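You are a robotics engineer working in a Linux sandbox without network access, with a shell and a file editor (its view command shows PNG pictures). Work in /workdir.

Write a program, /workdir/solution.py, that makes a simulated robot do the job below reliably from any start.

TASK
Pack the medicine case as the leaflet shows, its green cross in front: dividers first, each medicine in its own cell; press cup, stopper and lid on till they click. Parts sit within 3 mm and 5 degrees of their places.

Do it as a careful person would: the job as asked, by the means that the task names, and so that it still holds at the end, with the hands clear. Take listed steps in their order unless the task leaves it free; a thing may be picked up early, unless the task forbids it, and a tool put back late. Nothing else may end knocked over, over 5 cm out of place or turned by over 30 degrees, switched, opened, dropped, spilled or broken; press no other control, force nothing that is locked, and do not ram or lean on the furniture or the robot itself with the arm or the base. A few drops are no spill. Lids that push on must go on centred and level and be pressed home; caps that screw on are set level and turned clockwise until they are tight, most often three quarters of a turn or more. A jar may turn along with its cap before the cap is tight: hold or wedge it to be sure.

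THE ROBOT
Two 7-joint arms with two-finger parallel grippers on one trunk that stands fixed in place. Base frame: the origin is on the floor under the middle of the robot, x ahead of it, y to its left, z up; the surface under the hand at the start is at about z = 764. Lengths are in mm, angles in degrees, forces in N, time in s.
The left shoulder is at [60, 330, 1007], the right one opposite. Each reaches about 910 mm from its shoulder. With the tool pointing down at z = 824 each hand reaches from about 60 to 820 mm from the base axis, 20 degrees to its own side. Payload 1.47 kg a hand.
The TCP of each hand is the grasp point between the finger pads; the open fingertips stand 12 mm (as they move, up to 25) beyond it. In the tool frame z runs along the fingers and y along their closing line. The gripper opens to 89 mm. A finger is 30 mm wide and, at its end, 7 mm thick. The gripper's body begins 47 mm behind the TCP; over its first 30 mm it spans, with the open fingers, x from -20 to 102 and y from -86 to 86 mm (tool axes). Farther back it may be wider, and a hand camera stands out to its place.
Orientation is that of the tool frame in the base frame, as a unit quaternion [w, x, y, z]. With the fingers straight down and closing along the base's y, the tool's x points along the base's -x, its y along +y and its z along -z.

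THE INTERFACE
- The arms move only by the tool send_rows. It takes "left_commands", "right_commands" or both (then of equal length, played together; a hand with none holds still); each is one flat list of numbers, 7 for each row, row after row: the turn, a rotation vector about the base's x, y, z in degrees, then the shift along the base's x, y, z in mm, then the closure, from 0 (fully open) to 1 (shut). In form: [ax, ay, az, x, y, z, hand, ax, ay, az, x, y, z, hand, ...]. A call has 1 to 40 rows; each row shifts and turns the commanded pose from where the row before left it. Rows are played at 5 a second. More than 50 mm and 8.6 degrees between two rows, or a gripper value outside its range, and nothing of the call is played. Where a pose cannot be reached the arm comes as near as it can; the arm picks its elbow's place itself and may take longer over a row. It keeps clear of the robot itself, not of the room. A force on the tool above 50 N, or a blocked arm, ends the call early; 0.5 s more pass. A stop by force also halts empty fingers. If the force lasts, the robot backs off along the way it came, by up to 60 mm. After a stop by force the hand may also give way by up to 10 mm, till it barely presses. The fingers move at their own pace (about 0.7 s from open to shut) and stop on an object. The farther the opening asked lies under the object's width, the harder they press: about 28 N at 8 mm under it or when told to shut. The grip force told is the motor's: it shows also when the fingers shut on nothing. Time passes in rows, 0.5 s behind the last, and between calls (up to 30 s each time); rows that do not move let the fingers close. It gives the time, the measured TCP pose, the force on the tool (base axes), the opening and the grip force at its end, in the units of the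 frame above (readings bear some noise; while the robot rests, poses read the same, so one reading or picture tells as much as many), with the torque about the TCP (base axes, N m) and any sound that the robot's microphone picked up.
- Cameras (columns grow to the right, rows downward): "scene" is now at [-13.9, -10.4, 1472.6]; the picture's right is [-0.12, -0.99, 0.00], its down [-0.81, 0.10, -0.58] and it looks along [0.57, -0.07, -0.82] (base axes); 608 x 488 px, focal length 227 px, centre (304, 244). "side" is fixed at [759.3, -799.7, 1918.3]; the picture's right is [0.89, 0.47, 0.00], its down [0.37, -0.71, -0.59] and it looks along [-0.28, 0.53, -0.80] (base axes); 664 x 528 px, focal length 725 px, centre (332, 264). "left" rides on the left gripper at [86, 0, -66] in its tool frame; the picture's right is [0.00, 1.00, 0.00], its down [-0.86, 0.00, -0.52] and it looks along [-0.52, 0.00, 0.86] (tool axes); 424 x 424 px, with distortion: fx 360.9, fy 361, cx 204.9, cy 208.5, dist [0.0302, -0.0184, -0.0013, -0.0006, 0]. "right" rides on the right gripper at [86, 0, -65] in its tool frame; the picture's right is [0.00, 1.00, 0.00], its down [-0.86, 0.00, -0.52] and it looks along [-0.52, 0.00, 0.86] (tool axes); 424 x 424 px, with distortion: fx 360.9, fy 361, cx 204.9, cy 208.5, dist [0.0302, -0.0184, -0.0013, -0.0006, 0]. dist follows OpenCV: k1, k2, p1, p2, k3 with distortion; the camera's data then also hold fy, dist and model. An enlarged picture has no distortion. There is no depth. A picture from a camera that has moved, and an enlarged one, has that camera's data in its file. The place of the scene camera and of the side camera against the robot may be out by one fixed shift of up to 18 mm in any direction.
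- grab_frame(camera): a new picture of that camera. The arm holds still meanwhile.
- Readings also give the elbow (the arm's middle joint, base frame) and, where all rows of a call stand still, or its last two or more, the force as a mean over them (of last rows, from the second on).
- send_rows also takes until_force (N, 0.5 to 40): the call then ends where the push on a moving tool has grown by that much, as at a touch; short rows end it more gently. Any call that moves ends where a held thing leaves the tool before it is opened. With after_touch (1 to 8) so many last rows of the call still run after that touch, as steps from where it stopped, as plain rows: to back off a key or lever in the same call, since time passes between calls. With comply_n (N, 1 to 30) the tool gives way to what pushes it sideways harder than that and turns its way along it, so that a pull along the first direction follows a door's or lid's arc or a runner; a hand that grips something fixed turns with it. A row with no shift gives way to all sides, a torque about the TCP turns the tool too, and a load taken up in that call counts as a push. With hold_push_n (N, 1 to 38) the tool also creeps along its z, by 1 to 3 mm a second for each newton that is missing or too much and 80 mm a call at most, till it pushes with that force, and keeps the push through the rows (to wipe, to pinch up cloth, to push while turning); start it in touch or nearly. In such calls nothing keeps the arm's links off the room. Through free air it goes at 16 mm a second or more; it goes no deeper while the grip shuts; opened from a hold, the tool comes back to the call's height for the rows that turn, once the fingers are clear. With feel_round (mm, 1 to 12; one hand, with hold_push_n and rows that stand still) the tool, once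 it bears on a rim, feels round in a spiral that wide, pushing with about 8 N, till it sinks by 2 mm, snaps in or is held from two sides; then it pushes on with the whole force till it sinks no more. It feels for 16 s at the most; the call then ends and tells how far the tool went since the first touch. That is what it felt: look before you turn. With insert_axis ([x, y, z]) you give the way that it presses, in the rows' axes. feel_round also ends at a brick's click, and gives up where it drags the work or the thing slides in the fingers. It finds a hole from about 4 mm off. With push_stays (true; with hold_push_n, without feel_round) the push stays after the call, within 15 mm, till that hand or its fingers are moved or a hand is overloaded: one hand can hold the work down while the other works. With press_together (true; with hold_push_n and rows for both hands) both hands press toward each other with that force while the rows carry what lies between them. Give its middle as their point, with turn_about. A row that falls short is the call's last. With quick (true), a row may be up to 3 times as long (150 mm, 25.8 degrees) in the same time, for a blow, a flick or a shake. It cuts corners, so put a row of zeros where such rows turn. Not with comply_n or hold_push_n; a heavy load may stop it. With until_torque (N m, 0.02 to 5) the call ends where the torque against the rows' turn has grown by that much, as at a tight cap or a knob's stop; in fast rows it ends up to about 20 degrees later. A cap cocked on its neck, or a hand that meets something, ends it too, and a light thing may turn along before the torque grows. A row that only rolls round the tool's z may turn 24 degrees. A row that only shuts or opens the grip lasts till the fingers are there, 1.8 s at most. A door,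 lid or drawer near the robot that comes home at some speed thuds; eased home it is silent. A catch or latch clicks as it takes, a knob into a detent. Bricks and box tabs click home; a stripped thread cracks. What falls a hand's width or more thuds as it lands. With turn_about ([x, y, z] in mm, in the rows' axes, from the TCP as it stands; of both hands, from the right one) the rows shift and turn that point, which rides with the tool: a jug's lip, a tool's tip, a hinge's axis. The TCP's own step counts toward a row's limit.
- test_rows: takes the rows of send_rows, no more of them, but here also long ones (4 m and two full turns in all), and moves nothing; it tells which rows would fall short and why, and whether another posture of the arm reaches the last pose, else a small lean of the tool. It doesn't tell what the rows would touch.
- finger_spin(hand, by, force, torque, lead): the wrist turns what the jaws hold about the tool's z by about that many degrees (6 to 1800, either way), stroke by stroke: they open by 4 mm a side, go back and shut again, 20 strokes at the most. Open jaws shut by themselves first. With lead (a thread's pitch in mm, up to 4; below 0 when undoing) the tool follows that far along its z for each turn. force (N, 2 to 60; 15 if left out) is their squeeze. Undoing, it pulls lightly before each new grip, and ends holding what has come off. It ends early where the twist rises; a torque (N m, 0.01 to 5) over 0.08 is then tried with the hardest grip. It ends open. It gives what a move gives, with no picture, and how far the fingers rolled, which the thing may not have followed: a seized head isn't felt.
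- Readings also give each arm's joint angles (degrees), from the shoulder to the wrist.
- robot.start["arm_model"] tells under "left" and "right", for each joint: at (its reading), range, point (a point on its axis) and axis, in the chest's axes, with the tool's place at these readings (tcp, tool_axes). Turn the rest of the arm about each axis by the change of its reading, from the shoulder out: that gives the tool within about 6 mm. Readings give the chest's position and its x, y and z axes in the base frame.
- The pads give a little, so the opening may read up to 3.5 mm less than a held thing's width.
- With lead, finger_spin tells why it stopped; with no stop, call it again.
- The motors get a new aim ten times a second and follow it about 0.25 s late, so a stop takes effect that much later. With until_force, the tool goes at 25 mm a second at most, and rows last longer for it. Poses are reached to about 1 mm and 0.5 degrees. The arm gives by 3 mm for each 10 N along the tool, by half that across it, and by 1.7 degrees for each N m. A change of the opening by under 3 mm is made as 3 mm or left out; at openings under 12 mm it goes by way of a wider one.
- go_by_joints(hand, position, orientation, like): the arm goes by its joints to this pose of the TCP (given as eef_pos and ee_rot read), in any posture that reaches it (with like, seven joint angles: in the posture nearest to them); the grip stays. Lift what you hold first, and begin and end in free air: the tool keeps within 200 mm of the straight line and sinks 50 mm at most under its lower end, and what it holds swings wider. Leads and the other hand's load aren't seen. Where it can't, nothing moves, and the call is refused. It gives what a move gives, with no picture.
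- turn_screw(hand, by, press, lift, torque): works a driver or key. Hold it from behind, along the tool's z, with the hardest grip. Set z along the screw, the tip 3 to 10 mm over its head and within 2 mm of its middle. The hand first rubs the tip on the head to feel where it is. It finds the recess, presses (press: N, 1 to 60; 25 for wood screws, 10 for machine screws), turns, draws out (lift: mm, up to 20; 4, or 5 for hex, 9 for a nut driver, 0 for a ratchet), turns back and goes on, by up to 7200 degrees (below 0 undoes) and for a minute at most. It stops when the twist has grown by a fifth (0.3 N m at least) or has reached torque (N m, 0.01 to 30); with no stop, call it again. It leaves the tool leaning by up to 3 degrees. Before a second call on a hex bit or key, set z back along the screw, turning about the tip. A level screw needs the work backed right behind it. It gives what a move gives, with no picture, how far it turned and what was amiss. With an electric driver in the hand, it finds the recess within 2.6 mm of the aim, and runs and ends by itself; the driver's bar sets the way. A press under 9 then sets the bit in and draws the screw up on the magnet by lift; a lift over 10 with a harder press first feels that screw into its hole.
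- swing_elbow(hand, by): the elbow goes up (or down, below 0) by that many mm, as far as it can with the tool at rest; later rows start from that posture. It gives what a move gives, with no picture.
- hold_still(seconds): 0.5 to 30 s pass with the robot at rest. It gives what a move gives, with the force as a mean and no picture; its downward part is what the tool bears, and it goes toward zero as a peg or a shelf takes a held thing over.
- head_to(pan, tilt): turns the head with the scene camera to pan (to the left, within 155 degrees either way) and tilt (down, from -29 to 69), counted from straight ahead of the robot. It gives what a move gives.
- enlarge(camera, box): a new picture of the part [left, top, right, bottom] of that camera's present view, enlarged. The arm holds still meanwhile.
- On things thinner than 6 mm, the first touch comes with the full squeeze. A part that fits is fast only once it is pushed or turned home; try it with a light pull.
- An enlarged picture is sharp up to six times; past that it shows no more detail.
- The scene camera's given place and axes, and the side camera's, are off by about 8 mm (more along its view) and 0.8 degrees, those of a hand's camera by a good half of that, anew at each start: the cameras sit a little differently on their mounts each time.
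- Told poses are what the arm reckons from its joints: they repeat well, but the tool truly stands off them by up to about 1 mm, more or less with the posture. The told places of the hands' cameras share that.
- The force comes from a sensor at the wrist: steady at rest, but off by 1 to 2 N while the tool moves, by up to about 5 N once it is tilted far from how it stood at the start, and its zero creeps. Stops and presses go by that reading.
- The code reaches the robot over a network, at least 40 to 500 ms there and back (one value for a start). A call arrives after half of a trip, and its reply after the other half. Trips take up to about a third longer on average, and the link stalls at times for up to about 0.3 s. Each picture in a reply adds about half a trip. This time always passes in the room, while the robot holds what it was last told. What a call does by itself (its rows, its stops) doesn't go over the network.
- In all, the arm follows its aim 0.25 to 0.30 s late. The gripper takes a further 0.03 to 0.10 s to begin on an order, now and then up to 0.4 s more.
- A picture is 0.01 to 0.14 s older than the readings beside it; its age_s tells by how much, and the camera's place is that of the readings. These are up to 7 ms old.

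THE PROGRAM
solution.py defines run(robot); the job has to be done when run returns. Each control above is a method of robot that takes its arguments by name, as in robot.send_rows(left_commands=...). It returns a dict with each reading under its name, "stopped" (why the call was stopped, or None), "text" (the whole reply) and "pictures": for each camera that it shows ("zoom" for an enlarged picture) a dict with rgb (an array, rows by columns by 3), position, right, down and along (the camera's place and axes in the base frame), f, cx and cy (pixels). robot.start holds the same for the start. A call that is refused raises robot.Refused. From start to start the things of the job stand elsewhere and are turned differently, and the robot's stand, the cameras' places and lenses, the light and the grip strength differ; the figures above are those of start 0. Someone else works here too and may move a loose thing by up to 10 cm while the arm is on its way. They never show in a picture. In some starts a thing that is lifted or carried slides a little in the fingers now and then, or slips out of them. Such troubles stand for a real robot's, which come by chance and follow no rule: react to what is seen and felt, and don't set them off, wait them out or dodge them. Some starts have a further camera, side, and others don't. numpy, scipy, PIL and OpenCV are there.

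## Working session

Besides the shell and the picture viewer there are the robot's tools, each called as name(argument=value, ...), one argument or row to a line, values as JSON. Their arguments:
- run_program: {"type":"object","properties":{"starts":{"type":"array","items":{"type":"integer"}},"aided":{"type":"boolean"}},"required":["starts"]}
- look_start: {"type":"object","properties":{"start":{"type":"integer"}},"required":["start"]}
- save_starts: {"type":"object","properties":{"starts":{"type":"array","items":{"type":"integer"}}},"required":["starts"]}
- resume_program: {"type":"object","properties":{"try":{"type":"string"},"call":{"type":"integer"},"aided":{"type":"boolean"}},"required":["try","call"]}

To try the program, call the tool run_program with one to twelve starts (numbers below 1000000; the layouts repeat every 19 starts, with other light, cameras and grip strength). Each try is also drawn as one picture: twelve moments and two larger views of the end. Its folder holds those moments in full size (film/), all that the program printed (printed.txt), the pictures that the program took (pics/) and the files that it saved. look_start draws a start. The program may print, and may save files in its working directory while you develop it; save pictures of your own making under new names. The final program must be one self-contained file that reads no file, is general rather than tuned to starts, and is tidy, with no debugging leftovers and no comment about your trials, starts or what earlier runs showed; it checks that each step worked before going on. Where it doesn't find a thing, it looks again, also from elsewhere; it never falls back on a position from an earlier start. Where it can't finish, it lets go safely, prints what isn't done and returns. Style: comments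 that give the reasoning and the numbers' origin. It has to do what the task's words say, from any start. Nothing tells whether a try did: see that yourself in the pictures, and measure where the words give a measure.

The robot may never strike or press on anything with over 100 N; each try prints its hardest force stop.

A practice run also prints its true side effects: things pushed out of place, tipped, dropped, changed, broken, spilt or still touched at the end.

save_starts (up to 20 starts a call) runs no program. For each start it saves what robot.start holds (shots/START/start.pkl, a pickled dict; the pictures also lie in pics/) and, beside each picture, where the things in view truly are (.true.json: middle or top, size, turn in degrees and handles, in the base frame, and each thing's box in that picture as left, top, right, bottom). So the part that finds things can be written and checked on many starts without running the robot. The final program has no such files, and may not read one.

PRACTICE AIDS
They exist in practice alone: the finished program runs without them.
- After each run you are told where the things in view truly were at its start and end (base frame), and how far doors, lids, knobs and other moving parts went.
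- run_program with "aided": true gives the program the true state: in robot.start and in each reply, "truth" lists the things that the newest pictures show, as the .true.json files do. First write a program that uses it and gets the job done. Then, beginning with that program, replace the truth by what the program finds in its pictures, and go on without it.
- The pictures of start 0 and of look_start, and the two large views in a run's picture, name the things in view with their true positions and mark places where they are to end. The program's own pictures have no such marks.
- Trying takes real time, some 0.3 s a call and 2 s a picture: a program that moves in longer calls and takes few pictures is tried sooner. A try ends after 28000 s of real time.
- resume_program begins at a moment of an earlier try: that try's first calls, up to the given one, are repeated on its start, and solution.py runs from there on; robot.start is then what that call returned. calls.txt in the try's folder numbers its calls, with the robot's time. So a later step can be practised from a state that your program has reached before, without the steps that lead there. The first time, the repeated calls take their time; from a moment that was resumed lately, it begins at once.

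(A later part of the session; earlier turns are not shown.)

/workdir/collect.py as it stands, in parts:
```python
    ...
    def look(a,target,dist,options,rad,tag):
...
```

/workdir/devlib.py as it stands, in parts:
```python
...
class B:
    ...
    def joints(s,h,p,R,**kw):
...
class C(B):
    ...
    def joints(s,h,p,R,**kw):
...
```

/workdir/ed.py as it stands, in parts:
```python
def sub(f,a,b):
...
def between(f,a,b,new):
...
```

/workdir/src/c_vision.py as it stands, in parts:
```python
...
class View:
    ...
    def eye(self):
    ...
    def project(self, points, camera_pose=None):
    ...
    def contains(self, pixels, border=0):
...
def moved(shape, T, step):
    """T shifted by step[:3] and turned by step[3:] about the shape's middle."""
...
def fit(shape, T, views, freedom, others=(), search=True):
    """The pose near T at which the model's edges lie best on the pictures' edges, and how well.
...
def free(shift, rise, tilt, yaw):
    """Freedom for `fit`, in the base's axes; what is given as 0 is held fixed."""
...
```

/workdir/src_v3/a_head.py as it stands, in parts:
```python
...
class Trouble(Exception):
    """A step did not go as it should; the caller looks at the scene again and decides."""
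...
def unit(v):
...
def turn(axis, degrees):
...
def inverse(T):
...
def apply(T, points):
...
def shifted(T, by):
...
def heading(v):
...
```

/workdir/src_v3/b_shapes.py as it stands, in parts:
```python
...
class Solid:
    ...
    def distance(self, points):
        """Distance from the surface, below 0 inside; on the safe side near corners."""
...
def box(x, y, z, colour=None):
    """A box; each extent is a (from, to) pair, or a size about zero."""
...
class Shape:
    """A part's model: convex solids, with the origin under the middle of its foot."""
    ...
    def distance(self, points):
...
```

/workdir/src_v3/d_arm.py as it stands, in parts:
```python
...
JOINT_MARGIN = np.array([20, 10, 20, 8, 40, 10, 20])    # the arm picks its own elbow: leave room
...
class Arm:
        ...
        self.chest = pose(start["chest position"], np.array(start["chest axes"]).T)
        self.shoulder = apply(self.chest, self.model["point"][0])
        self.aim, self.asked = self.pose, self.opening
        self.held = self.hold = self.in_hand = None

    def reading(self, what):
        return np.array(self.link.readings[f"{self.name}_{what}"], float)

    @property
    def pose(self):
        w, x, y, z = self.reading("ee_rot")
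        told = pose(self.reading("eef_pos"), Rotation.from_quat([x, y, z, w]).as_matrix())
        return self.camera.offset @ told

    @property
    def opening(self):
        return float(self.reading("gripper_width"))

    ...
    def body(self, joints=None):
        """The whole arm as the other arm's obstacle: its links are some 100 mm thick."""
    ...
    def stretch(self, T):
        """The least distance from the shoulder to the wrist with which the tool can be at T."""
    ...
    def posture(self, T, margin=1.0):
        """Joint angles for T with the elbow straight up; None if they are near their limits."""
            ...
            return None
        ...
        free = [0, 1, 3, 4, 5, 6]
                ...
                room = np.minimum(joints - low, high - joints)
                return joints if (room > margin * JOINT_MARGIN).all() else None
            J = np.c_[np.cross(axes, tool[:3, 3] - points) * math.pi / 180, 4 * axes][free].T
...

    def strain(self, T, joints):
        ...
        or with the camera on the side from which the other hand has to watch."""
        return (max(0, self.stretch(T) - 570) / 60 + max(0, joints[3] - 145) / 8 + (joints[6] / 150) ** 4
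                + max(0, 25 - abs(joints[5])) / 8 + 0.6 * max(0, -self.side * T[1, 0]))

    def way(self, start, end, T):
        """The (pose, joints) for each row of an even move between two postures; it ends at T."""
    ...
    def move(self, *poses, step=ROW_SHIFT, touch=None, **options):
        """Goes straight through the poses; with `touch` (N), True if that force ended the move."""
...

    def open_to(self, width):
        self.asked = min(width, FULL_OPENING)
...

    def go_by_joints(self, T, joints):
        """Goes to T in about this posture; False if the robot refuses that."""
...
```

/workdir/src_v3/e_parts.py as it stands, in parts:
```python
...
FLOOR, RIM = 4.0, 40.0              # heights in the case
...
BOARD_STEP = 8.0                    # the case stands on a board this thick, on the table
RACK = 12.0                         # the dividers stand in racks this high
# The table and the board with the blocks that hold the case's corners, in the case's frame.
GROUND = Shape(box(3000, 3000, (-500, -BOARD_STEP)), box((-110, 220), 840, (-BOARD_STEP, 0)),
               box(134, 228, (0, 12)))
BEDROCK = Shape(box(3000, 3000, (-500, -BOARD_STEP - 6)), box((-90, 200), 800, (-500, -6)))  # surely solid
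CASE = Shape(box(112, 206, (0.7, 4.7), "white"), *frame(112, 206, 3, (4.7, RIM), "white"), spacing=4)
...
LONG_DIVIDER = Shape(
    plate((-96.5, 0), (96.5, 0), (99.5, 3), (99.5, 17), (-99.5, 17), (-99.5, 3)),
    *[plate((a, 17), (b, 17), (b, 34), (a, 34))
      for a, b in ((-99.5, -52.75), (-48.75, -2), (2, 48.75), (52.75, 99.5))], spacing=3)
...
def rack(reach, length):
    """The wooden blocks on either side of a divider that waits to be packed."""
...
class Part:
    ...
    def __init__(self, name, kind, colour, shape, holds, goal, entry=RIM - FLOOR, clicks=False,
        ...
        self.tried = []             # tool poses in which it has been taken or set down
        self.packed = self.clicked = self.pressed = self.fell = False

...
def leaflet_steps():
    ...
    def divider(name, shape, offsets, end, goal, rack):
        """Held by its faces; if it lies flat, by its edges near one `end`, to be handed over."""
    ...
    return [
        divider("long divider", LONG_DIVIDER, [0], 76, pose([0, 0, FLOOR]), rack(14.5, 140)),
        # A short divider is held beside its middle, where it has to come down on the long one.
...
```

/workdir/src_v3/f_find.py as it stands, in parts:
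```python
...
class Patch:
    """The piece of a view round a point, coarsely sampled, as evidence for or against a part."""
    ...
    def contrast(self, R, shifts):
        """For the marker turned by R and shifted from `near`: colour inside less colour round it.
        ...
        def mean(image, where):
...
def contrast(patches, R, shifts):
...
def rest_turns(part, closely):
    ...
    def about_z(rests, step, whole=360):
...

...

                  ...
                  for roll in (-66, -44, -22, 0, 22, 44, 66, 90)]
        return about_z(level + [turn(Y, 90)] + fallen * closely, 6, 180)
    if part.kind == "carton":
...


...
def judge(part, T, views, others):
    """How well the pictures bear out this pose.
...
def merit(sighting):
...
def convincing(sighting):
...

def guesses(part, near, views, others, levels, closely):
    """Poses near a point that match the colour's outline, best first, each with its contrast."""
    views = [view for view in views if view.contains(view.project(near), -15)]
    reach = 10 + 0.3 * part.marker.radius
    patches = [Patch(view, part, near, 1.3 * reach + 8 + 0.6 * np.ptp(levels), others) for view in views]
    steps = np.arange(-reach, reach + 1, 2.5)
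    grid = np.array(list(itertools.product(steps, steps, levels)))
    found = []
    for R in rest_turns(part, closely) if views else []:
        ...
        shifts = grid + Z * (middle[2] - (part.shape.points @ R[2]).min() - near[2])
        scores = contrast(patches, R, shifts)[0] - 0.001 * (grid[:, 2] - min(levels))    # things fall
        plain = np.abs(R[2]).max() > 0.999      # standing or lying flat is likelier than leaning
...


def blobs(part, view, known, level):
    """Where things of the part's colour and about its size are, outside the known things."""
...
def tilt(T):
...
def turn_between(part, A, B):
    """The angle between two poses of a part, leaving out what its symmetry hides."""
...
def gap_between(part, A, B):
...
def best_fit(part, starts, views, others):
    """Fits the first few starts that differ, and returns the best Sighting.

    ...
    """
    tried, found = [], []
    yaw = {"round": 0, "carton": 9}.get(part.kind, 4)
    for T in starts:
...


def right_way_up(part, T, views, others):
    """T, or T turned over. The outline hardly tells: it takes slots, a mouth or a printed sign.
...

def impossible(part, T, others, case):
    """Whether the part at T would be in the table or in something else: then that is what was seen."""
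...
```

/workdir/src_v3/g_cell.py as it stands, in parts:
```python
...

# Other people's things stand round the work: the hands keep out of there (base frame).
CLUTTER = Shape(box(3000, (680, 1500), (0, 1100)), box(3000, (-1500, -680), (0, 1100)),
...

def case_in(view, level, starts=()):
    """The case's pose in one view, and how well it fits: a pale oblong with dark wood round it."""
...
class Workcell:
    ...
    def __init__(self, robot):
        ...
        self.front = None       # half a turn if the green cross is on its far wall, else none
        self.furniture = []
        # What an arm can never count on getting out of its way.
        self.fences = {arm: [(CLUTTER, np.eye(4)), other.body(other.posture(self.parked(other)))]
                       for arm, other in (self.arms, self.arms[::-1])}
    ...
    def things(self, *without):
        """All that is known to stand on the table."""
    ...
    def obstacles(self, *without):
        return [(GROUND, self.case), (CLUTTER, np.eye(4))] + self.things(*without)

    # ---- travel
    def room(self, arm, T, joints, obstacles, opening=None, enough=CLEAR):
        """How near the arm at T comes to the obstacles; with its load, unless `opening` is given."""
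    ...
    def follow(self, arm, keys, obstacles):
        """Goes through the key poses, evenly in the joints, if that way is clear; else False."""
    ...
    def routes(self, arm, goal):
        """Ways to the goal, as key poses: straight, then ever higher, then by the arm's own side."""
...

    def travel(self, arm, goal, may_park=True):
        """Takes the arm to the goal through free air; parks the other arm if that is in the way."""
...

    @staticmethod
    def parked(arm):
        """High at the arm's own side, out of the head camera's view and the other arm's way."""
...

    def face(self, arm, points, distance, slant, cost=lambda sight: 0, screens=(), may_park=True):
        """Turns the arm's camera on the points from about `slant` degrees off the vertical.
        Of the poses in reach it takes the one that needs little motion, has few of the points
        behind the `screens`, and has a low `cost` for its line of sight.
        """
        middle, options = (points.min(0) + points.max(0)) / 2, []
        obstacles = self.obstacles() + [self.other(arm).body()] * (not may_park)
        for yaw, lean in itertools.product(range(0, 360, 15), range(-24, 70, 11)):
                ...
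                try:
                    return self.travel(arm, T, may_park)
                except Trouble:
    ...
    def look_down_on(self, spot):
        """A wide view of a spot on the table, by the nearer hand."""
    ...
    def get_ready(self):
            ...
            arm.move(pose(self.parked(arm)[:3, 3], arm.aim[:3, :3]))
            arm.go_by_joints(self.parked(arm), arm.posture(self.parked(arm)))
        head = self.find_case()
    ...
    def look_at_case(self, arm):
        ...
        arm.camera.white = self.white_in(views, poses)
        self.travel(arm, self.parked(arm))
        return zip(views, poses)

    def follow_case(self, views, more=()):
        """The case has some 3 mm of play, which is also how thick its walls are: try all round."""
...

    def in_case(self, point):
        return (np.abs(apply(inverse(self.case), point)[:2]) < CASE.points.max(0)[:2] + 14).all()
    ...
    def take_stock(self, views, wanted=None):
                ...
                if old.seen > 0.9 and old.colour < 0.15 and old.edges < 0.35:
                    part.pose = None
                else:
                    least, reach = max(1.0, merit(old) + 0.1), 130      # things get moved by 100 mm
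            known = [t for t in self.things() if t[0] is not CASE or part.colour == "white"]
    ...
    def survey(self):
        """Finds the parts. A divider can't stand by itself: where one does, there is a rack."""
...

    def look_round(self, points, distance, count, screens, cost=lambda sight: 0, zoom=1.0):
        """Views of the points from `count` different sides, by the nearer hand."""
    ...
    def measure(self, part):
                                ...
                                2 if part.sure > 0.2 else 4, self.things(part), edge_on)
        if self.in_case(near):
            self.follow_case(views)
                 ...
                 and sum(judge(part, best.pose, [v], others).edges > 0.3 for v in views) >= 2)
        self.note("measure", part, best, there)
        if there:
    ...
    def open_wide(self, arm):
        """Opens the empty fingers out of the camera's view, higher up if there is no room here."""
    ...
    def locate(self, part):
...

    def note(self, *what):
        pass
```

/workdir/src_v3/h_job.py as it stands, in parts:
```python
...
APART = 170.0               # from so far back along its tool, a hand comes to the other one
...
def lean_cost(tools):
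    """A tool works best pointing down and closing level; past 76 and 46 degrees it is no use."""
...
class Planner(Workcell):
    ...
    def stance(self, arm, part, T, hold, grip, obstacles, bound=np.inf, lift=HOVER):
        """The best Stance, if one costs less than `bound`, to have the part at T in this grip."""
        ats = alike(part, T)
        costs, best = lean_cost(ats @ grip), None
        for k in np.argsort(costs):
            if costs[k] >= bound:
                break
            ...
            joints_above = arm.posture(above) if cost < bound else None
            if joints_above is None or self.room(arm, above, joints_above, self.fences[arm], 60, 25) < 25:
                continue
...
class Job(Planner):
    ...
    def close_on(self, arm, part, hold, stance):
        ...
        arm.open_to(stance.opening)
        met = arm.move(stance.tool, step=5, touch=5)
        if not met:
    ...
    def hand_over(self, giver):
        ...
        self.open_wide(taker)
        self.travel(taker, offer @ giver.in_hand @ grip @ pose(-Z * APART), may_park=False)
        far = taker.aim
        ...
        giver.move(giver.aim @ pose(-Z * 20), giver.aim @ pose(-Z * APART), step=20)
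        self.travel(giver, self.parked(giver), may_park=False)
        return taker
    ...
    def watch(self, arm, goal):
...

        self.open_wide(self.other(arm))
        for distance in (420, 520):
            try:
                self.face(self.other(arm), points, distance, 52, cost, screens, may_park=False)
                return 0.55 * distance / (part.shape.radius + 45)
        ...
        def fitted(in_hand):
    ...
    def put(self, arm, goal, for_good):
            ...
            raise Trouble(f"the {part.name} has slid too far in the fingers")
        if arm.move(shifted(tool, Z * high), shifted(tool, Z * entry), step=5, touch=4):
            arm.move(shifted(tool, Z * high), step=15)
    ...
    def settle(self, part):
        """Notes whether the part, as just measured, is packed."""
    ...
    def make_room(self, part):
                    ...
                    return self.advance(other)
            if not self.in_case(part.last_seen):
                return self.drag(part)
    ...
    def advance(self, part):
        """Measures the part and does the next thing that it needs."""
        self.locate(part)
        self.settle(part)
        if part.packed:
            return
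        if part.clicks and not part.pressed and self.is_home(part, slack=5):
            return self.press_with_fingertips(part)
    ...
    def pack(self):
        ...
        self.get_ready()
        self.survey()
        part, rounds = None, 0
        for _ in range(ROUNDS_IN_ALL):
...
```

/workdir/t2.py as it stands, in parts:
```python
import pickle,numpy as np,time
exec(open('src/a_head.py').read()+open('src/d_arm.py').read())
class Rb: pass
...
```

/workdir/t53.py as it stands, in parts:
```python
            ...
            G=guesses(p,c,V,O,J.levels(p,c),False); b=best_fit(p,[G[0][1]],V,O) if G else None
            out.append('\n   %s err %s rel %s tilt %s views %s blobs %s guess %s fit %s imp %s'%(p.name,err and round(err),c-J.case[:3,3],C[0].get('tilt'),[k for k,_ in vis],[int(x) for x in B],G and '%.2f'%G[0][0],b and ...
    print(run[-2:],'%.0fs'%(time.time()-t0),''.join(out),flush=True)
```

```bash
cd /workdir && python3 - <<'E'
exec(open('ed.py').read())
# --- arm
sub('d_arm.py','''                return joints if (room > margin * JOINT_MARGIN).all() else None''',
'''                folded = joints[1] < -56 + 6 * margin       # the elbow would meet the trunk
                return joints if (room > margin * JOINT_MARGIN).all() and not folded else None''')
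sub('d_arm.py','''        return (max(0, self.stretch(T) - 570) / 60 + max(0, joints[3] - 145) / 8 + (joints[6] / 150) ** 4
                + max(0, 25 - abs(joints[5])) / 8 + 0.6 * max(0, -self.side * T[1, 0]))''',
'''        return ((max(0, self.stretch(T) - 560) / 50) ** 2 + max(0, joints[3] - 145) / 8
                + (joints[6] / 150) ** 4 + max(0, 25 - abs(joints[5])) / 8
                + 0.6 * max(0, -self.side * T[1, 0]))''')
sub('d_arm.py','''    def open_to(self, width):''','''    def bumps(self, *poses):
        """Goes gently through the poses; True if something is in the way.

        The force reads wrong while the tool moves, so a stop counts only if a slower try meets it too.
        """
        return self.move(*poses, step=5, touch=4.5) and self.move(poses[-1], step=1.5, touch=7)

    def open_to(self, width):''')
sub('h_job.py','met = arm.move(stance.tool, step=5, touch=5)','met = arm.bumps(stance.tool)')
sub('h_job.py','if arm.move(shifted(tool, Z * high), shifted(tool, Z * entry), step=5, touch=4):','if arm.bumps(shifted(tool, Z * high), shifted(tool, Z * entry)):')
# --- parts
sub('e_parts.py','''GROUND = Shape(box(3000, 3000, (-500, -BOARD_STEP)), box((-110, 220), 840, (-BOARD_STEP, 0)),
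               box(134, 228, (0, 12)))''','''BOARD = box((-110, 220), 840, (-BOARD_STEP, 0))
GROUND = Shape(box(3000, 3000, (-500, -BOARD_STEP)), BOARD, box(134, 228, (0, 12)))''')
sub('e_parts.py','divider("long divider", LONG_DIVIDER, [0], 76,','divider("long divider", LONG_DIVIDER, [0], 88,')
sub('e_parts.py','self.packed = self.clicked = self.pressed = self.fell = False','self.packed = self.clicked = self.pressed = self.fell = self.missed = False')
# --- finding
sub('f_find.py','return about_z(level + [turn(Y, 90)] + fallen * closely, 6, 180)','return about_z(level + [turn(Y, 90)] + fallen * (closely and part.fell), 6, 180)')
sub('f_find.py','''def guesses(part, near, views, others, levels, closely):
    """Poses near a point that match the colour's outline, best first, each with its contrast."""
    views = [view for view in views if view.contains(view.project(near), -15)]
    reach = 10 + 0.3 * part.marker.radius
    patches = [Patch(view, part, near, 1.3 * reach + 8 + 0.6 * np.ptp(levels), others) for view in views]
    steps = np.arange(-reach, reach + 1, 2.5)
    grid = np.array(list(itertools.product(steps, steps, levels)))
''','''def in_case(case, point):
    return (np.abs(apply(inverse(case), point)[:2]) < CASE.points.max(0)[:2] + 14).all()


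def guesses(part, near, views, others, case, closely):
    """Poses near a point that match the colour's outline, best first, each with its contrast."""
    views = [view for view in views if view.contains(view.project(near), -15)]
    levels = [-BOARD_STEP, -BOARD_STEP / 2, 0]      # on the table, leaning on the board, or on it
    if part.fell or in_case(case, near):            # or on other things
        levels += [FLOOR, RACK, 20, 29, 38, 48, 58, 68]
    reach = 10 + 0.3 * part.marker.radius
    patches = [Patch(view, part, near, 1.3 * reach + 8 + 0.6 * np.ptp(levels), others) for view in views]
    steps = np.arange(-reach, reach + 1, 2.5)
    grid = np.array(list(itertools.product(steps, steps, case[2, 3] + np.array(levels))))
    grid = grid[BOARD.distance(apply(inverse(case), grid + near * [1, 1, 0]) + 0.5 * Z) > 0]
''')
sub('f_find.py','- 0.001 * (grid[:, 2] - min(levels))    # things fall','- 0.001 * (grid[:, 2] - case[2, 3])    # things fall')
between('f_find.py','''    tried, found = [], []
    yaw =''','def right_way_up','''    def fitted(T):
        lean = 2 if part.kind in ("divider", "lid") and tilt(T) < 5 else 9
        T = fit(part.shape, T, views, free(3, 3, lean, yaw if tilt(T) < 10 else 9), others)[0]
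        return judge(part, T, views, others)

    tried, yaw = [], {"round": 0, "carton": 9}.get(part.kind, 4)
    for T in starts:
        if len(tried) < 6 + 3 * part.fell and all(
                turn_between(part, T, t) > 12 or gap_between(part, T, t) > 5 for t in tried):
            tried.append(T)
    found = [fitted(T) for T in tried]
    best = max(found, key=merit)
    if tilt(best.pose) > 8:
        best = max(best, fitted(best.pose), key=merit)
    for T in [s.pose for s in found if tilt(s.pose) < 16]:
        T = moved(part.shape, T, np.r_[0, 0, 0, unit(np.cross(T[:3, 2], Z)) * tilt(T)])
        straight = judge(part, fit(part.shape, T, views, free(3, 3, 0, yaw / 2), others)[0], views, others)
        if merit(straight) > merit(best) - 0.035 * (tilt(best.pose) > 0.01):
            best = straight
    return best


''')
# --- cell
between('g_cell.py',"# Other people's things stand","def case_in",'''# Other people's things stand round the work, so the hands keep out of these blocks (case's frame):
# baskets on the left, odds and ends behind, and tools, a tool box and a cloth on the right.
CLUTTER = Shape(box(3000, (540, 1500), (-500, 200)), box((330, 1500), (540, 1500), (-500, 450)),
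                box((400, 1500), 3000, (-500, 300)), box((110, 1500), (-1500, -470), (-500, 35)),
                box((230, 1500), (-1500, -660), (-500, 300)), box(3000, (-1500, -680), (-500, 60)))
WORK_AREA = box((-200, 340), (-600, 490), (-100, 200))      # the board, and as far as a part may roll

# Spots to look down on, so close that two views show each part; farther out if one is missing.
SURVEY = [(130, 270), (-30, 220), (130, 60), (-70, -10),
          (-60, -170), (170, -190), (60, -290), (170, -400), (-60, -330), (-40, -480)]
WIDER = [(0, 0), (280, -300), (70, -530), (-110, 350), (220, 350), (40, 420)]


''')
between('g_cell.py','        # What an arm can never count','    @property\n    def table','\n')
sub('g_cell.py','''        return [(GROUND, self.case), (CLUTTER, np.eye(4))] + self.things(*without)
''','''        return [(GROUND, self.case), (CLUTTER, self.case)] + self.things(*without)
''')
sub('g_cell.py','''        self.furniture = []
''','''        self.furniture = []
        self.parked_bodies = {arm: arm.body(arm.posture(self.parked(arm))) for arm in self.arms}
''')
sub('h_job.py','self.room(arm, above, joints_above, self.fences[arm], 60, 25) < 25:','self.room(arm, above, joints_above, fences, 60, 25) < 25:')
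sub('h_job.py','''        costs, best = lean_cost(ats @ grip), None
''','''        costs, best = lean_cost(ats @ grip), None
        fences = [(CLUTTER, self.case), self.parked_bodies[self.other(arm)]]
''')
between('g_cell.py','    def travel(self','    @staticmethod\n    def parked','''    def travel(self, arm, goal, alone=True):
        """Takes the arm to the goal through free air; if it is to be `alone`, parks the other first."""
        if alone:
            self.park(self.other(arm))
        obstacles = self.obstacles() + [self.other(arm).body()]
        if not any(self.follow(arm, keys, obstacles) for keys in self.routes(arm, goal)):
            raise Trouble(f"there is no clear way for the {arm.name} arm")

    def park(self, arm):
        """Parks the arm; if the other one blocks it, that one goes first."""
        other, goal = self.other(arm), self.parked(arm)
        if np.allclose(arm.aim, goal, atol=0.1):
            return
        with contextlib.suppress(Trouble):
            return self.travel(arm, goal, alone=False)
        with contextlib.suppress(Trouble):
            self.travel(other, self.parked(other), alone=False)
            return self.travel(arm, goal, alone=False)
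        # The models of the arms are generous; the robot itself knows best how near they may come.
        if not any(self.follow(arm, keys, self.obstacles()) for keys in self.routes(arm, goal)):
            arm.move(shifted(arm.aim, Z * 40), step=5, touch=6)
            raise Trouble(f"the {arm.name} arm could not be parked")

''')
s=open('src/g_cell.py').read()
s=s.replace('screens=(), may_park=True):','screens=(), beside=()):')
s=s.replace('''        behind the `screens`, and has a low `cost` for its line of sight.
''','''        behind the `screens`, and has a low `cost` for its line of sight. The other arm is parked
        for it, unless `beside` tells the room that it takes up.
''')
s=s.replace('obstacles = self.obstacles() + [self.other(arm).body()] * (not may_park)','obstacles = self.obstacles() + list(beside or [self.parked_bodies[self.other(arm)]])')
s=s.replace('return self.travel(arm, T, may_park)','return self.travel(arm, T, alone=not beside)')
s=s.replace('''        self.travel(arm, self.parked(arm))
        return zip''','''        self.park(arm)
        return zip''')
s=s.replace('''            arm.go_by_joints(self.parked(arm), arm.posture(self.parked(arm)))''','''            arm.go_by_joints(self.parked(arm), arm.posture(self.parked(arm)))''')
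open('src/g_cell.py','w').write(s)
between('g_cell.py','    def in_case(self','    def look_round','''    def closer_fit(self, part, T, views):
        """The best Sighting of the part about the pose T, however it may stand, lie or lean."""
        others = self.things(part)
        starts = guesses(part, apply(T, part.marker.middle), views, others, self.case, True)
        return best_fit(part, [T] + [T for _, T in starts], views, others)

    def sighting(self, part, views, reach):
        """The likeliest Sighting of the part within `reach` of where it was last seen, if any."""
        def worth(s):       # what only one view shows is less sure: pale patches pass for white parts
            return merit(s) + 0.15 * min(s.seen, 2)

        others = self.things(part)
        known = [t for t in self.things() if t[0] is not CASE or part.colour == "white"]
        spots, found = list(part.ruled_out), []
        for view in views:
            for near in blobs(part, view, known, self.case[2, 3] + 0.8 * part.marker.middle[2]):
                if (all(np.linalg.norm((near - spot)[:2]) > 20 for spot in spots)
                        and (reach is None or np.linalg.norm(near - part.last_seen) < reach)
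                        and WORK_AREA.distance(apply(inverse(self.case), near)) < 0):
                    spots.append(near)
                    found += guesses(part, near, views, others, self.case, False)[:1]
        starts = [T for score, T in sorted(found, key=lambda item: -item[0]) if score > 0.33]
        sightings = [best_fit(part, [T], views, others) for T in starts[:4] + part.hunches]
        sightings = [s for s in sightings if s.seen > 0.5 and not impossible(part, s, others, self.case)]
        best = max(sightings, key=worth, default=None)
        if best and 0.6 < merit(best) < 1.0:
            best = max(best, self.closer_fit(part, best.pose, views), key=worth)
        return best

    def adopt(self, part, sighting):
        """Takes the part to be there. A divider can't stand by itself: where one does, there's a rack."""
        self.note("stock", part, sighting)
        part.pose, part.last_seen = sighting.pose, apply(sighting.pose, part.shape.middle)
        part.hunches = []
        part.sure = 9 if tilt(part.pose) < 30 and not part.fell else 0    # nobody stands it on its head

    def take_stock(self, views):
        """Looks for the loose parts in these views: the missing ones, and any that has been moved.

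        Known things are blanked out, so the order runs from the plainest to those that a piece of
        another part could pass for.
        """
        loose = [p for p in self.parts if not p.packed and all(p is not a.held for a in self.arms)]
        for part in sorted(loose, key=lambda p: (p.colour == "white", -p.shape.radius)):
            others, least, reach = self.things(part), 0.78, None
            if part.pose is not None:
                old = judge(part, part.pose, views, others)
                if merit(old) < 0.6 and old.seen > 0.5:
                    old = best_fit(part, [part.pose], views, others)
                if old.seen > 0.9 and old.colour < 0.15 and old.edges < 0.35:
                    part.pose = None
                else:
                    least, reach = max(1.0, merit(old) + 0.1), 130      # things get moved by 100 mm
            if part.pose is None or old.seen > 0.3:
                best = self.sighting(part, views, reach)
                if best and merit(best) > least:
                    self.adopt(part, best)
                    self.add_rack(part, views)

    def add_rack(self, part, views):
        """A divider can't stand by itself: where one does from the first, there is a rack."""
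        if part.rack and not part.tried and tilt(part.pose) < 12:
            T = pose([*part.pose[:2, 3], self.case[2, 3]], turn(Z, heading(part.pose[:3, 0])))
            part.pose = fit(part.shape, T, views, free(4, 0, 0, 2), [(part.rack, T)])[0]
            self.furniture = [t for t in self.furniture if t[0] is not part.rack] + [(part.rack, part.pose)]

    def search(self, part):
        """Looks for a missing part, from where it was last seen outward.

        Only when nothing clearly is the part, is a faint likeness worth a closer look.
        """
        last = self.case[:3, 3] if part.last_seen is None else part.last_seen
        spots = [last] + [apply(self.case, [*spot, 0]) for spot in SURVEY + WIDER]
        views, found = [], []
        for spot in sorted(spots, key=lambda spot: np.linalg.norm((spot - last)[:2])):
            with contextlib.suppress(Trouble):
                views.append(self.look_down_on(spot))
                self.take_stock(views[-4:])
                if part.pose is not None:
                    return
                found += filter(None, [self.sighting(part, views[-4:], None)])
        if found:       # and what falls comes down near where it was let go
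            return self.adopt(part, max(found, key=lambda s: merit(s) - np.linalg.norm(s.pose[:3, 3] - last) / 900))
        part.ruled_out = []
        raise Trouble(f"the {part.name} was not found")

''')
sub('g_cell.py','''        """Takes the part to be there. A divider can't stand by itself: where one does, there's a rack."""
''','')
between('g_cell.py','        if self.in_case(near):','        self.note("measure"','''        if in_case(self.case, near):
            self.follow_case(views)
        best, others = self.closer_fit(part, part.pose, views), self.things(part)
        there = (convincing(best) and not impossible(part, best, others, self.case)
                 and sum(judge(part, best.pose, [v], others).edges > 0.3 for v in views) >= 2)
''')
sub('g_cell.py','''            part.pose = None
            part.ruled_out.append(near)
''','''            part.pose, part.hunches = None, []
            part.ruled_out += [near] * (merit(best) < 0.85)
''')
sub('g_cell.py','''    def note(self''','''    def find_strays(self):
        """A part that isn't known can't be kept clear of: looks once for each that is missing."""
        for part in self.parts:
            if part.pose is None and not part.packed and not part.missed:
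                try:
                    self.locate(part)
                except Trouble:
                    part.missed = True

    def note(self''')
between('f_find.py','def impossible',None,'''def impossible(part, sighting, others, case):
    """Whether the part would be in the table or in something else: then that is what was seen."""
    points = apply(sighting.pose, part.shape.surface)

    def inside(depth, colour=None):
        return np.mean(np.any([solid.distance(apply(inverse(at), points)) < -depth for shape, at in others
                               for solid in shape.solids if colour in (None, solid.colour)] or [[0]], axis=0))

    sunk = BEDROCK.distance(apply(inverse(case), points)).min() < 0
    return ((sunk and sighting.seen > 1.3)      # a single view tells little of the depth
            or inside(4) > 0.15 or inside(-2.5, part.colour) > 0.6)
''')
# --- job
s=open('src/h_job.py').read()
s=s.replace('pose(-Z * APART), may_park=False)','pose(-Z * APART), alone=False)').replace('self.travel(giver, self.parked(giver), may_park=False)','self.park(giver)')
s=s.replace('self.face(self.other(arm), points, distance, 52, cost, screens, may_park=False)','self.face(self.other(arm), points, distance, 52, cost, screens, beside)')
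s=s.replace('''        self.open_wide(self.other(arm))
        for distance''','''        beside = [arm.body(), arm.body(arm.posture(tool, margin=0))]
        self.open_wide(self.other(arm))
        for distance''')
s=s.replace('if not self.in_case(part.last_seen):','if not in_case(self.case, part.last_seen):')
s=s.replace('''        self.locate(part)
        self.settle(part)
        if part.packed:
            return
''','''        self.find_strays()
        self.locate(part)
        self.settle(part)
        if part.packed:
            return
''')
s=s.replace('        self.survey()\n','        self.take_stock([self.look_down_on(apply(self.case, [*spot, 0])) for spot in SURVEY])\n')
s=s.replace('''                self.travel(arm, self.parked(arm))


def run''','''                self.park(arm)


def run''')
open('src/h_job.py','w').write(s)
E
sed -i 's/may_park/alone/g' src/z_chaos.py; grep -n "may_park\|self.levels\|self.in_case\|fences" src/*.py; ./build.sh; sed -i 's/J.levels(p,\([a-z]*\))/J.case/; s/impossible(p,b.pose/impossible(p,b/' t53.py t54.py;  export OMP_NUM_THREADS=1; python3 t53.py 017 0 > v/o0.txt & python3 t53.py 017 1 > v/o1.txt; wait; cat v/o0.txt v/o1.txt
```

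```text
src/h_job.py:48:        fences = [(CLUTTER, self.case), self.parked_bodies[self.other(arm)]]
src/h_job.py:61:            if joints_above is None or self.room(arm, above, joints_above, fences, 60, 25) < 25:
2218 solution.py
58 37s 
   tablet tube err 23 rel [-106.  -94.   31.] tilt 0 views [1, 2] blobs [] guess 0.65 fit e0.56 c0.61 s1.0 imp False
62 33s 
   plasters err 19 rel [-122. -122.   30.] tilt 16 views [2] blobs [] guess 0.76 fit e0.59 c0.60 s1.0 imp False
64 30s 
67 26s 
71 26s 
   saline err 28 rel [-127.  -90.   30.] tilt 17 views [2] blobs [] guess 0.75 fit e0.41 c0.60 s1.0 imp False
74 38s 
   plasters err 15 rel [-125. -150.   30.] tilt 14 views [2, 5] blobs [19] guess 0.65 fit e0.43 c0.59 s1.0 imp False
   gauze err 324 rel [-101. -350.   32.] tilt 0 views [2, 5] blobs [9, 10] guess 0.84 fit e0.41 c0.76 s2.0 imp False
   stopper err None rel [ 193. -208.   11.] tilt 0 views [2, 3, 4] blobs [] guess 0.15 fit e0.54 c0.08 s0.1 imp True
60 36s 
   tablet tube err 9 rel [ -93. -132.   29.] tilt 0 views [2] blobs [] guess 0.72 fit e0.54 c0.61 s1.0 imp False
63 33s 
   saline err 22 rel [-121. -114.   30.] tilt 17 views [2] blobs [24] guess 0.78 fit e0.38 c0.63 s1.0 imp False
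66 23s 
   saline err 10 rel [ -98. -113.   32.] tilt 0 views [2] blobs [] guess 0.78 fit e0.73 c0.67 s1.0 imp False
69 27s 
73 28s 
   lotion err 9 rel [ -67. -483.   12.] tilt 90 views [5] blobs [] guess 0.77 fit e0.67 c0.65 s1.0 imp False
76 32s 
   tablet tube err 9 rel [-160. -297.   10.] tilt 90 views [2, 5] blobs [] guess 0.80 fit e0.38 c0.70 s1.9 imp True
```

```bash
cd /workdir && ls && wc -l src/* && cat build.sh && ls runs | tail -20
```

```text
__pycache__
build.sh
collect.py
devlib.py
dv.py
ed.py
log.txt
off.py
pics
rec.py
runs
sheet.py
shots
solution.py
src
src_v1
src_v2
src_v3
start0
t1.py
t10.py
t11.py
t12.py
t13.py
t14.py
t15.py
t16.py
t17.py
t18.py
t19.py
t2.py
t20.py
t21.py
t3.py
t30.py
t31.py
t32.py
t33.py
t34.py
t35.py
t36.py
t37.py
t38.py
t39.py
t39_0.pkl
t39_1.pkl
t39b.py
t4.py
t40.py
t41.py
t41_0.pkl
t41_1.pkl
t41b.py
t42.py
t43.py
t44.py
t45.py
t46.py
t47.py
t48.py
t49.py
t5.py
t50.py
t51.py
t52.py
t53.py
t54.py
t55.py
t6.py
t7.py
t8.py
t9.py
tr.py
v
vt.py
    82 src/a_head.py
   166 src/b_shapes.py
   264 src/c_vision.py
   230 src/d_arm.py
   163 src/e_parts.py
   221 src/f_find.py
   450 src/g_cell.py
   593 src/h_job.py
    37 src/z_chaos.py
    49 src/z_harness.py
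  2255 total
#!/bin/sh
cd /workdir && cat src/[a-h]_*.py src/z_harness.py "$@" > solution.py && python3 -m py_compile solution.py && wc -l solution.py
015_start44
015_start45
015_start47
015_start48
015_start50
015_start52
015_start54
016_start57
017_start58
017_start60
017_start62
017_start63
017_start64
017_start66
017_start67
017_start69
017_start71
017_start73
017_start74
017_start76
```

```bash
cd /workdir && cat src/a_head.py src/b_shapes.py
```

```text
"""Packs the medicine case: dividers, back row, stopper and cup, front row, lid.

Every part has a small solid model. A part is found by its colour, and measured by fitting the
model's edges to pictures from the hand cameras, which are first calibrated on the case itself.
Each part is measured where it stands, again in the fingers just above its place, and once more
after it is let go; whatever is not as it should be is picked up and placed anew.

Lengths are in mm, angles in degrees, forces in N. A pose is a 4 x 4 matrix.
"""
import collections
import contextlib
import functools
import itertools
import math

import cv2
import numpy as np
from scipy.optimize import least_squares
from scipy.spatial import ConvexHull
from scipy.spatial.transform import Rotation

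X, Y, Z = np.eye(3)


class Trouble(Exception):
    """A step did not go as it should; the caller looks at the scene again and decides."""


# ------------------------------------------------------------------------------------ poses

def unit(v):
    return v / np.maximum(np.linalg.norm(v, axis=-1, keepdims=True), 1e-9)


def turn(axis, degrees):
    return Rotation.from_rotvec(np.asarray(axis, float) * degrees, degrees=True).as_matrix()


def turn_vector(R):
    return Rotation.from_matrix(R).as_rotvec(degrees=True)


def angle_between(a, b):
    return math.degrees(math.acos(np.clip(unit(a) @ unit(b), -1, 1)))


def pose(p=(0, 0, 0), R=np.eye(3)):
    T = np.eye(4)
    T[:3, :3], T[:3, 3] = R, p
    return T


def inverse(T):
    return pose(-T[:3, :3].T @ T[:3, 3], T[:3, :3].T)


def apply(T, points):
    return np.asarray(points, float) @ T[:3, :3].T + T[:3, 3]


def shifted(T, by):
    return pose(T[:3, 3] + by, T[:3, :3])


def nudged(T, step):
    """T shifted by step[:3] and turned about its own origin by step[3:], in the base's axes."""
    return pose(T[:3, 3] + step[:3], turn(step[3:], 1) @ T[:3, :3])


def difference(T, start):
    """The step for which nudged(start, step) is T."""
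    return np.r_[T[:3, 3] - start[:3, 3], turn_vector(T[:3, :3] @ start[:3, :3].T)]


def heading(v):
    return math.degrees(math.atan2(v[1], v[0]))


def pointing_down(yaw, lean=0.0):
    """Tool axes with the camera on the side `yaw` and the fingers leaning toward that side."""
    return turn(Z, yaw) @ turn(Y, -lean) @ np.diag([1.0, -1.0, -1.0])


# ----------------------------------------------------------------------------- solid models

class Solid:
    """The convex hull of some points, kept as planes (normal, offset) and as edge samples."""

    def __init__(self, points, colour=None):
        self.points, self.colour = np.array(points, float), colour
        self.hull = ConvexHull(self.points)
        self.planes = np.unique(self.hull.equations.round(5), axis=0)
        self.low, self.high = self.points.min(0), self.points.max(0)
        self.middle = (self.low + self.high) / 2
        self.radius = np.linalg.norm(self.points - self.middle, axis=1).max()

    def distance(self, points):
        """Distance from the surface, below 0 inside; on the safe side near corners."""
        return (points @ self.planes[:, :3].T + self.planes[:, 3]).max(-1)

    def hides(self, eye, points, shrink):
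        """Whether the solid, made smaller by `shrink`, lies between the eye and each point."""
        at_eye = self.planes[:, :3] @ eye + self.planes[:, 3] + shrink
        slope = (points - eye) @ self.planes[:, :3].T
        crossing = -at_eye / np.where(np.abs(slope) < 1e-9, 1e-9, slope)
        enters = np.where(slope < 0, crossing, 0).max(1)
        leaves = np.where(slope >= 0, crossing, 1).min(1)
        return np.maximum(enters, 0) < np.minimum(leaves, 1)

    def edge_samples(self, spacing):
        """Rows of (point, direction, normal of one face, normal of the other)."""
        normals, rows = self.hull.equations[:, :3], []
        for face, (corners, others) in enumerate(zip(self.hull.simplices, self.hull.neighbors)):
            for k, other in enumerate(others):
                if other > face and normals[face] @ normals[other] < 0.9999:
                    a, b = self.points[np.delete(corners, k)]
                    count = max(1, round(np.linalg.norm(b - a) / spacing))
                    rows += [np.r_[a + (b - a) * (i + 0.5) / count, unit(b - a),
                                   normals[face], normals[other]] for i in range(count)]
        return np.array(rows).reshape(-1, 4, 3)

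    def surface(self, spacing):
        """Points all over the surface, about `spacing` apart, the corners among them."""
        points = []
        for a, b, c in self.points[self.hull.simplices]:
            n = math.ceil(np.linalg.norm([a - b, b - c, c - a], axis=1).max() / spacing)
            points += [(i * a + j * b + (n - i - j) * c) / n
                       for i in range(n + 1) for j in range(n + 1 - i)]
        points = np.vstack([self.points, points])
        return points[np.unique(np.rint(points / spacing * 1.2), axis=0, return_index=True)[1]]


class Pipe(Solid):
    """A solid of revolution that is open at its top (`up` = 1) or foot (-1): one more edge."""

    def __init__(self, solid, bore, up):
        super().__init__(solid.points, solid.colour)
        self.bore, self.up = bore, up * Z

    def edge_samples(self, spacing):
        around = np.linspace(0, 2 * math.pi, round(2 * math.pi * self.bore / spacing), endpoint=False)
        mouth = self.up * (self.points @ self.up).max()
        rim = [[mouth + self.bore * r, np.cross(Z, r), self.up, unit(self.up - 0.6 * r)]
               for r in np.c_[np.cos(around), np.sin(around), 0 * around]]
        return np.vstack([super().edge_samples(spacing), rim])


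def box(x, y, z, colour=None):
    """A box; each extent is a (from, to) pair, or a size about zero."""
    spans = [s if isinstance(s, tuple) else (-s / 2, s / 2) for s in (x, y, z)]
    return Solid(list(itertools.product(*spans)), colour)


def bevelled(x, y, z, bevel, colour):
    """A box as above, with its edges bevelled."""
    plain = box(x, y, z)
    inward = bevel * np.sign(plain.middle - plain.points)
    return Solid(np.vstack([plain.points + inward * (1 - axis) for axis in (X, Y, Z)]), colour)


def frame(length_x, length_y, wall, z, colour):
    """The four walls of a rectangle with these outer lengths."""
    x, y = length_x / 2, length_y / 2
    return [box((-x, wall - x), length_y, z, colour), box((x - wall, x), length_y, z, colour),
            box(length_x - 2 * wall, (-y, wall - y), z, colour),
            box(length_x - 2 * wall, (y - wall, y), z, colour)]


def lathe(colour, *profile, sides=40):
    """A solid of revolution about z, from its (radius, height) points."""
    around = np.arange(sides) * 2 * math.pi / sides
    return Solid([(r * math.cos(a), r * math.sin(a), z) for r, z in profile for a in around], colour)


def plate(*outline):
    """A piece of a divider, 3 mm thick in the y-z plane, from its (y, z) corners."""
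    return Solid([(x, y, z) for y, z in outline for x in (-1.5, 1.5)], "teal")


class Shape:
    """A part's model: convex solids, with the origin under the middle of its foot."""

    def __init__(self, *solids, spacing=2.5):
        self.solids, self.spacing = solids, spacing
        self.points = np.vstack([s.points for s in solids])
        self.middle = (self.points.min(0) + self.points.max(0)) / 2
        self.radius = np.linalg.norm(self.points - self.middle, axis=1).max()

    def surface(self):
        return np.vstack([s.surface(8) for s in self.solids])

    def samples(self):
        """The solids' edge samples, and the colour that goes with each."""
        samples = [s.edge_samples(self.spacing) for s in self.solids]
        colours = np.concatenate([[s.colour] * len(e) for s, e in zip(self.solids, samples)])
        samples = np.vstack(samples)
        # Where two solids meet flush there is no edge to see: of the four quarters round a
        # square edge, an even number is then filled.
        p, _, a, b = samples.transpose(1, 0, 2)
        filled = sum(self.distance(p + 0.2 * (i * a + j * b)) < 0 for i in (-1, 1) for j in (-1, 1))
        real = (np.abs((a * b).sum(1)) > 0.1) | (filled % 2 == 1)
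        return samples[real], colours[real]

    def distance(self, points):
        return np.min([s.distance(points) for s in self.solids], axis=0)

    def edges(self, eye):
        """Creases and outlines that face the eye: point, direction, way out, outline's colour."""
        samples, colours = self.samples
        p, along, a, b = samples.transpose(1, 0, 2)
        sight = unit(eye - p)
        faces_a, faces_b = (a * sight).sum(1) > 0, (b * sight).sum(1) > 0
        outline = faces_a != faces_b
        keep = outline | (faces_a & faces_b & ((a * b).sum(1) < 0.9))
        return p[keep], along[keep], unit(a + b)[keep], np.where(outline, colours, None)[keep]


# A thing is a pair (shape, pose).

def hidden(eye, points, things, shrink):
    """Which of the points lie behind one of the things, each made smaller by `shrink`."""
    behind = np.zeros(len(points), bool)
    for shape, T in things:
        start, local = apply(inverse(T), eye), apply(inverse(T), points)
        sight = unit(local - start)
        for solid in shape.solids:
            to_middle = solid.middle - start
            near = to_middle @ to_middle - (sight @ to_middle) ** 2 < (solid.radius + 3) ** 2
            near &= ~behind
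            if near.any():
                behind[near] = solid.hides(start, local[near], shrink)
    return behind


def clearance(points, things, enough):
    """The least distance of the points from the things, or `enough` if it is more."""
    low, high = points.min(0), points.max(0)
    for shape, T in things:
        middle = apply(T, shape.middle)
        if np.linalg.norm(middle - np.clip(middle, low, high)) < shape.radius + enough:
            local = apply(inverse(T), points)
            for solid in shape.solids:
                near = local[((local > solid.low - enough) & (local < solid.high + enough)).all(1)]
                if len(near):
                    enough = min(enough, solid.distance(near).min())
    return enough
```

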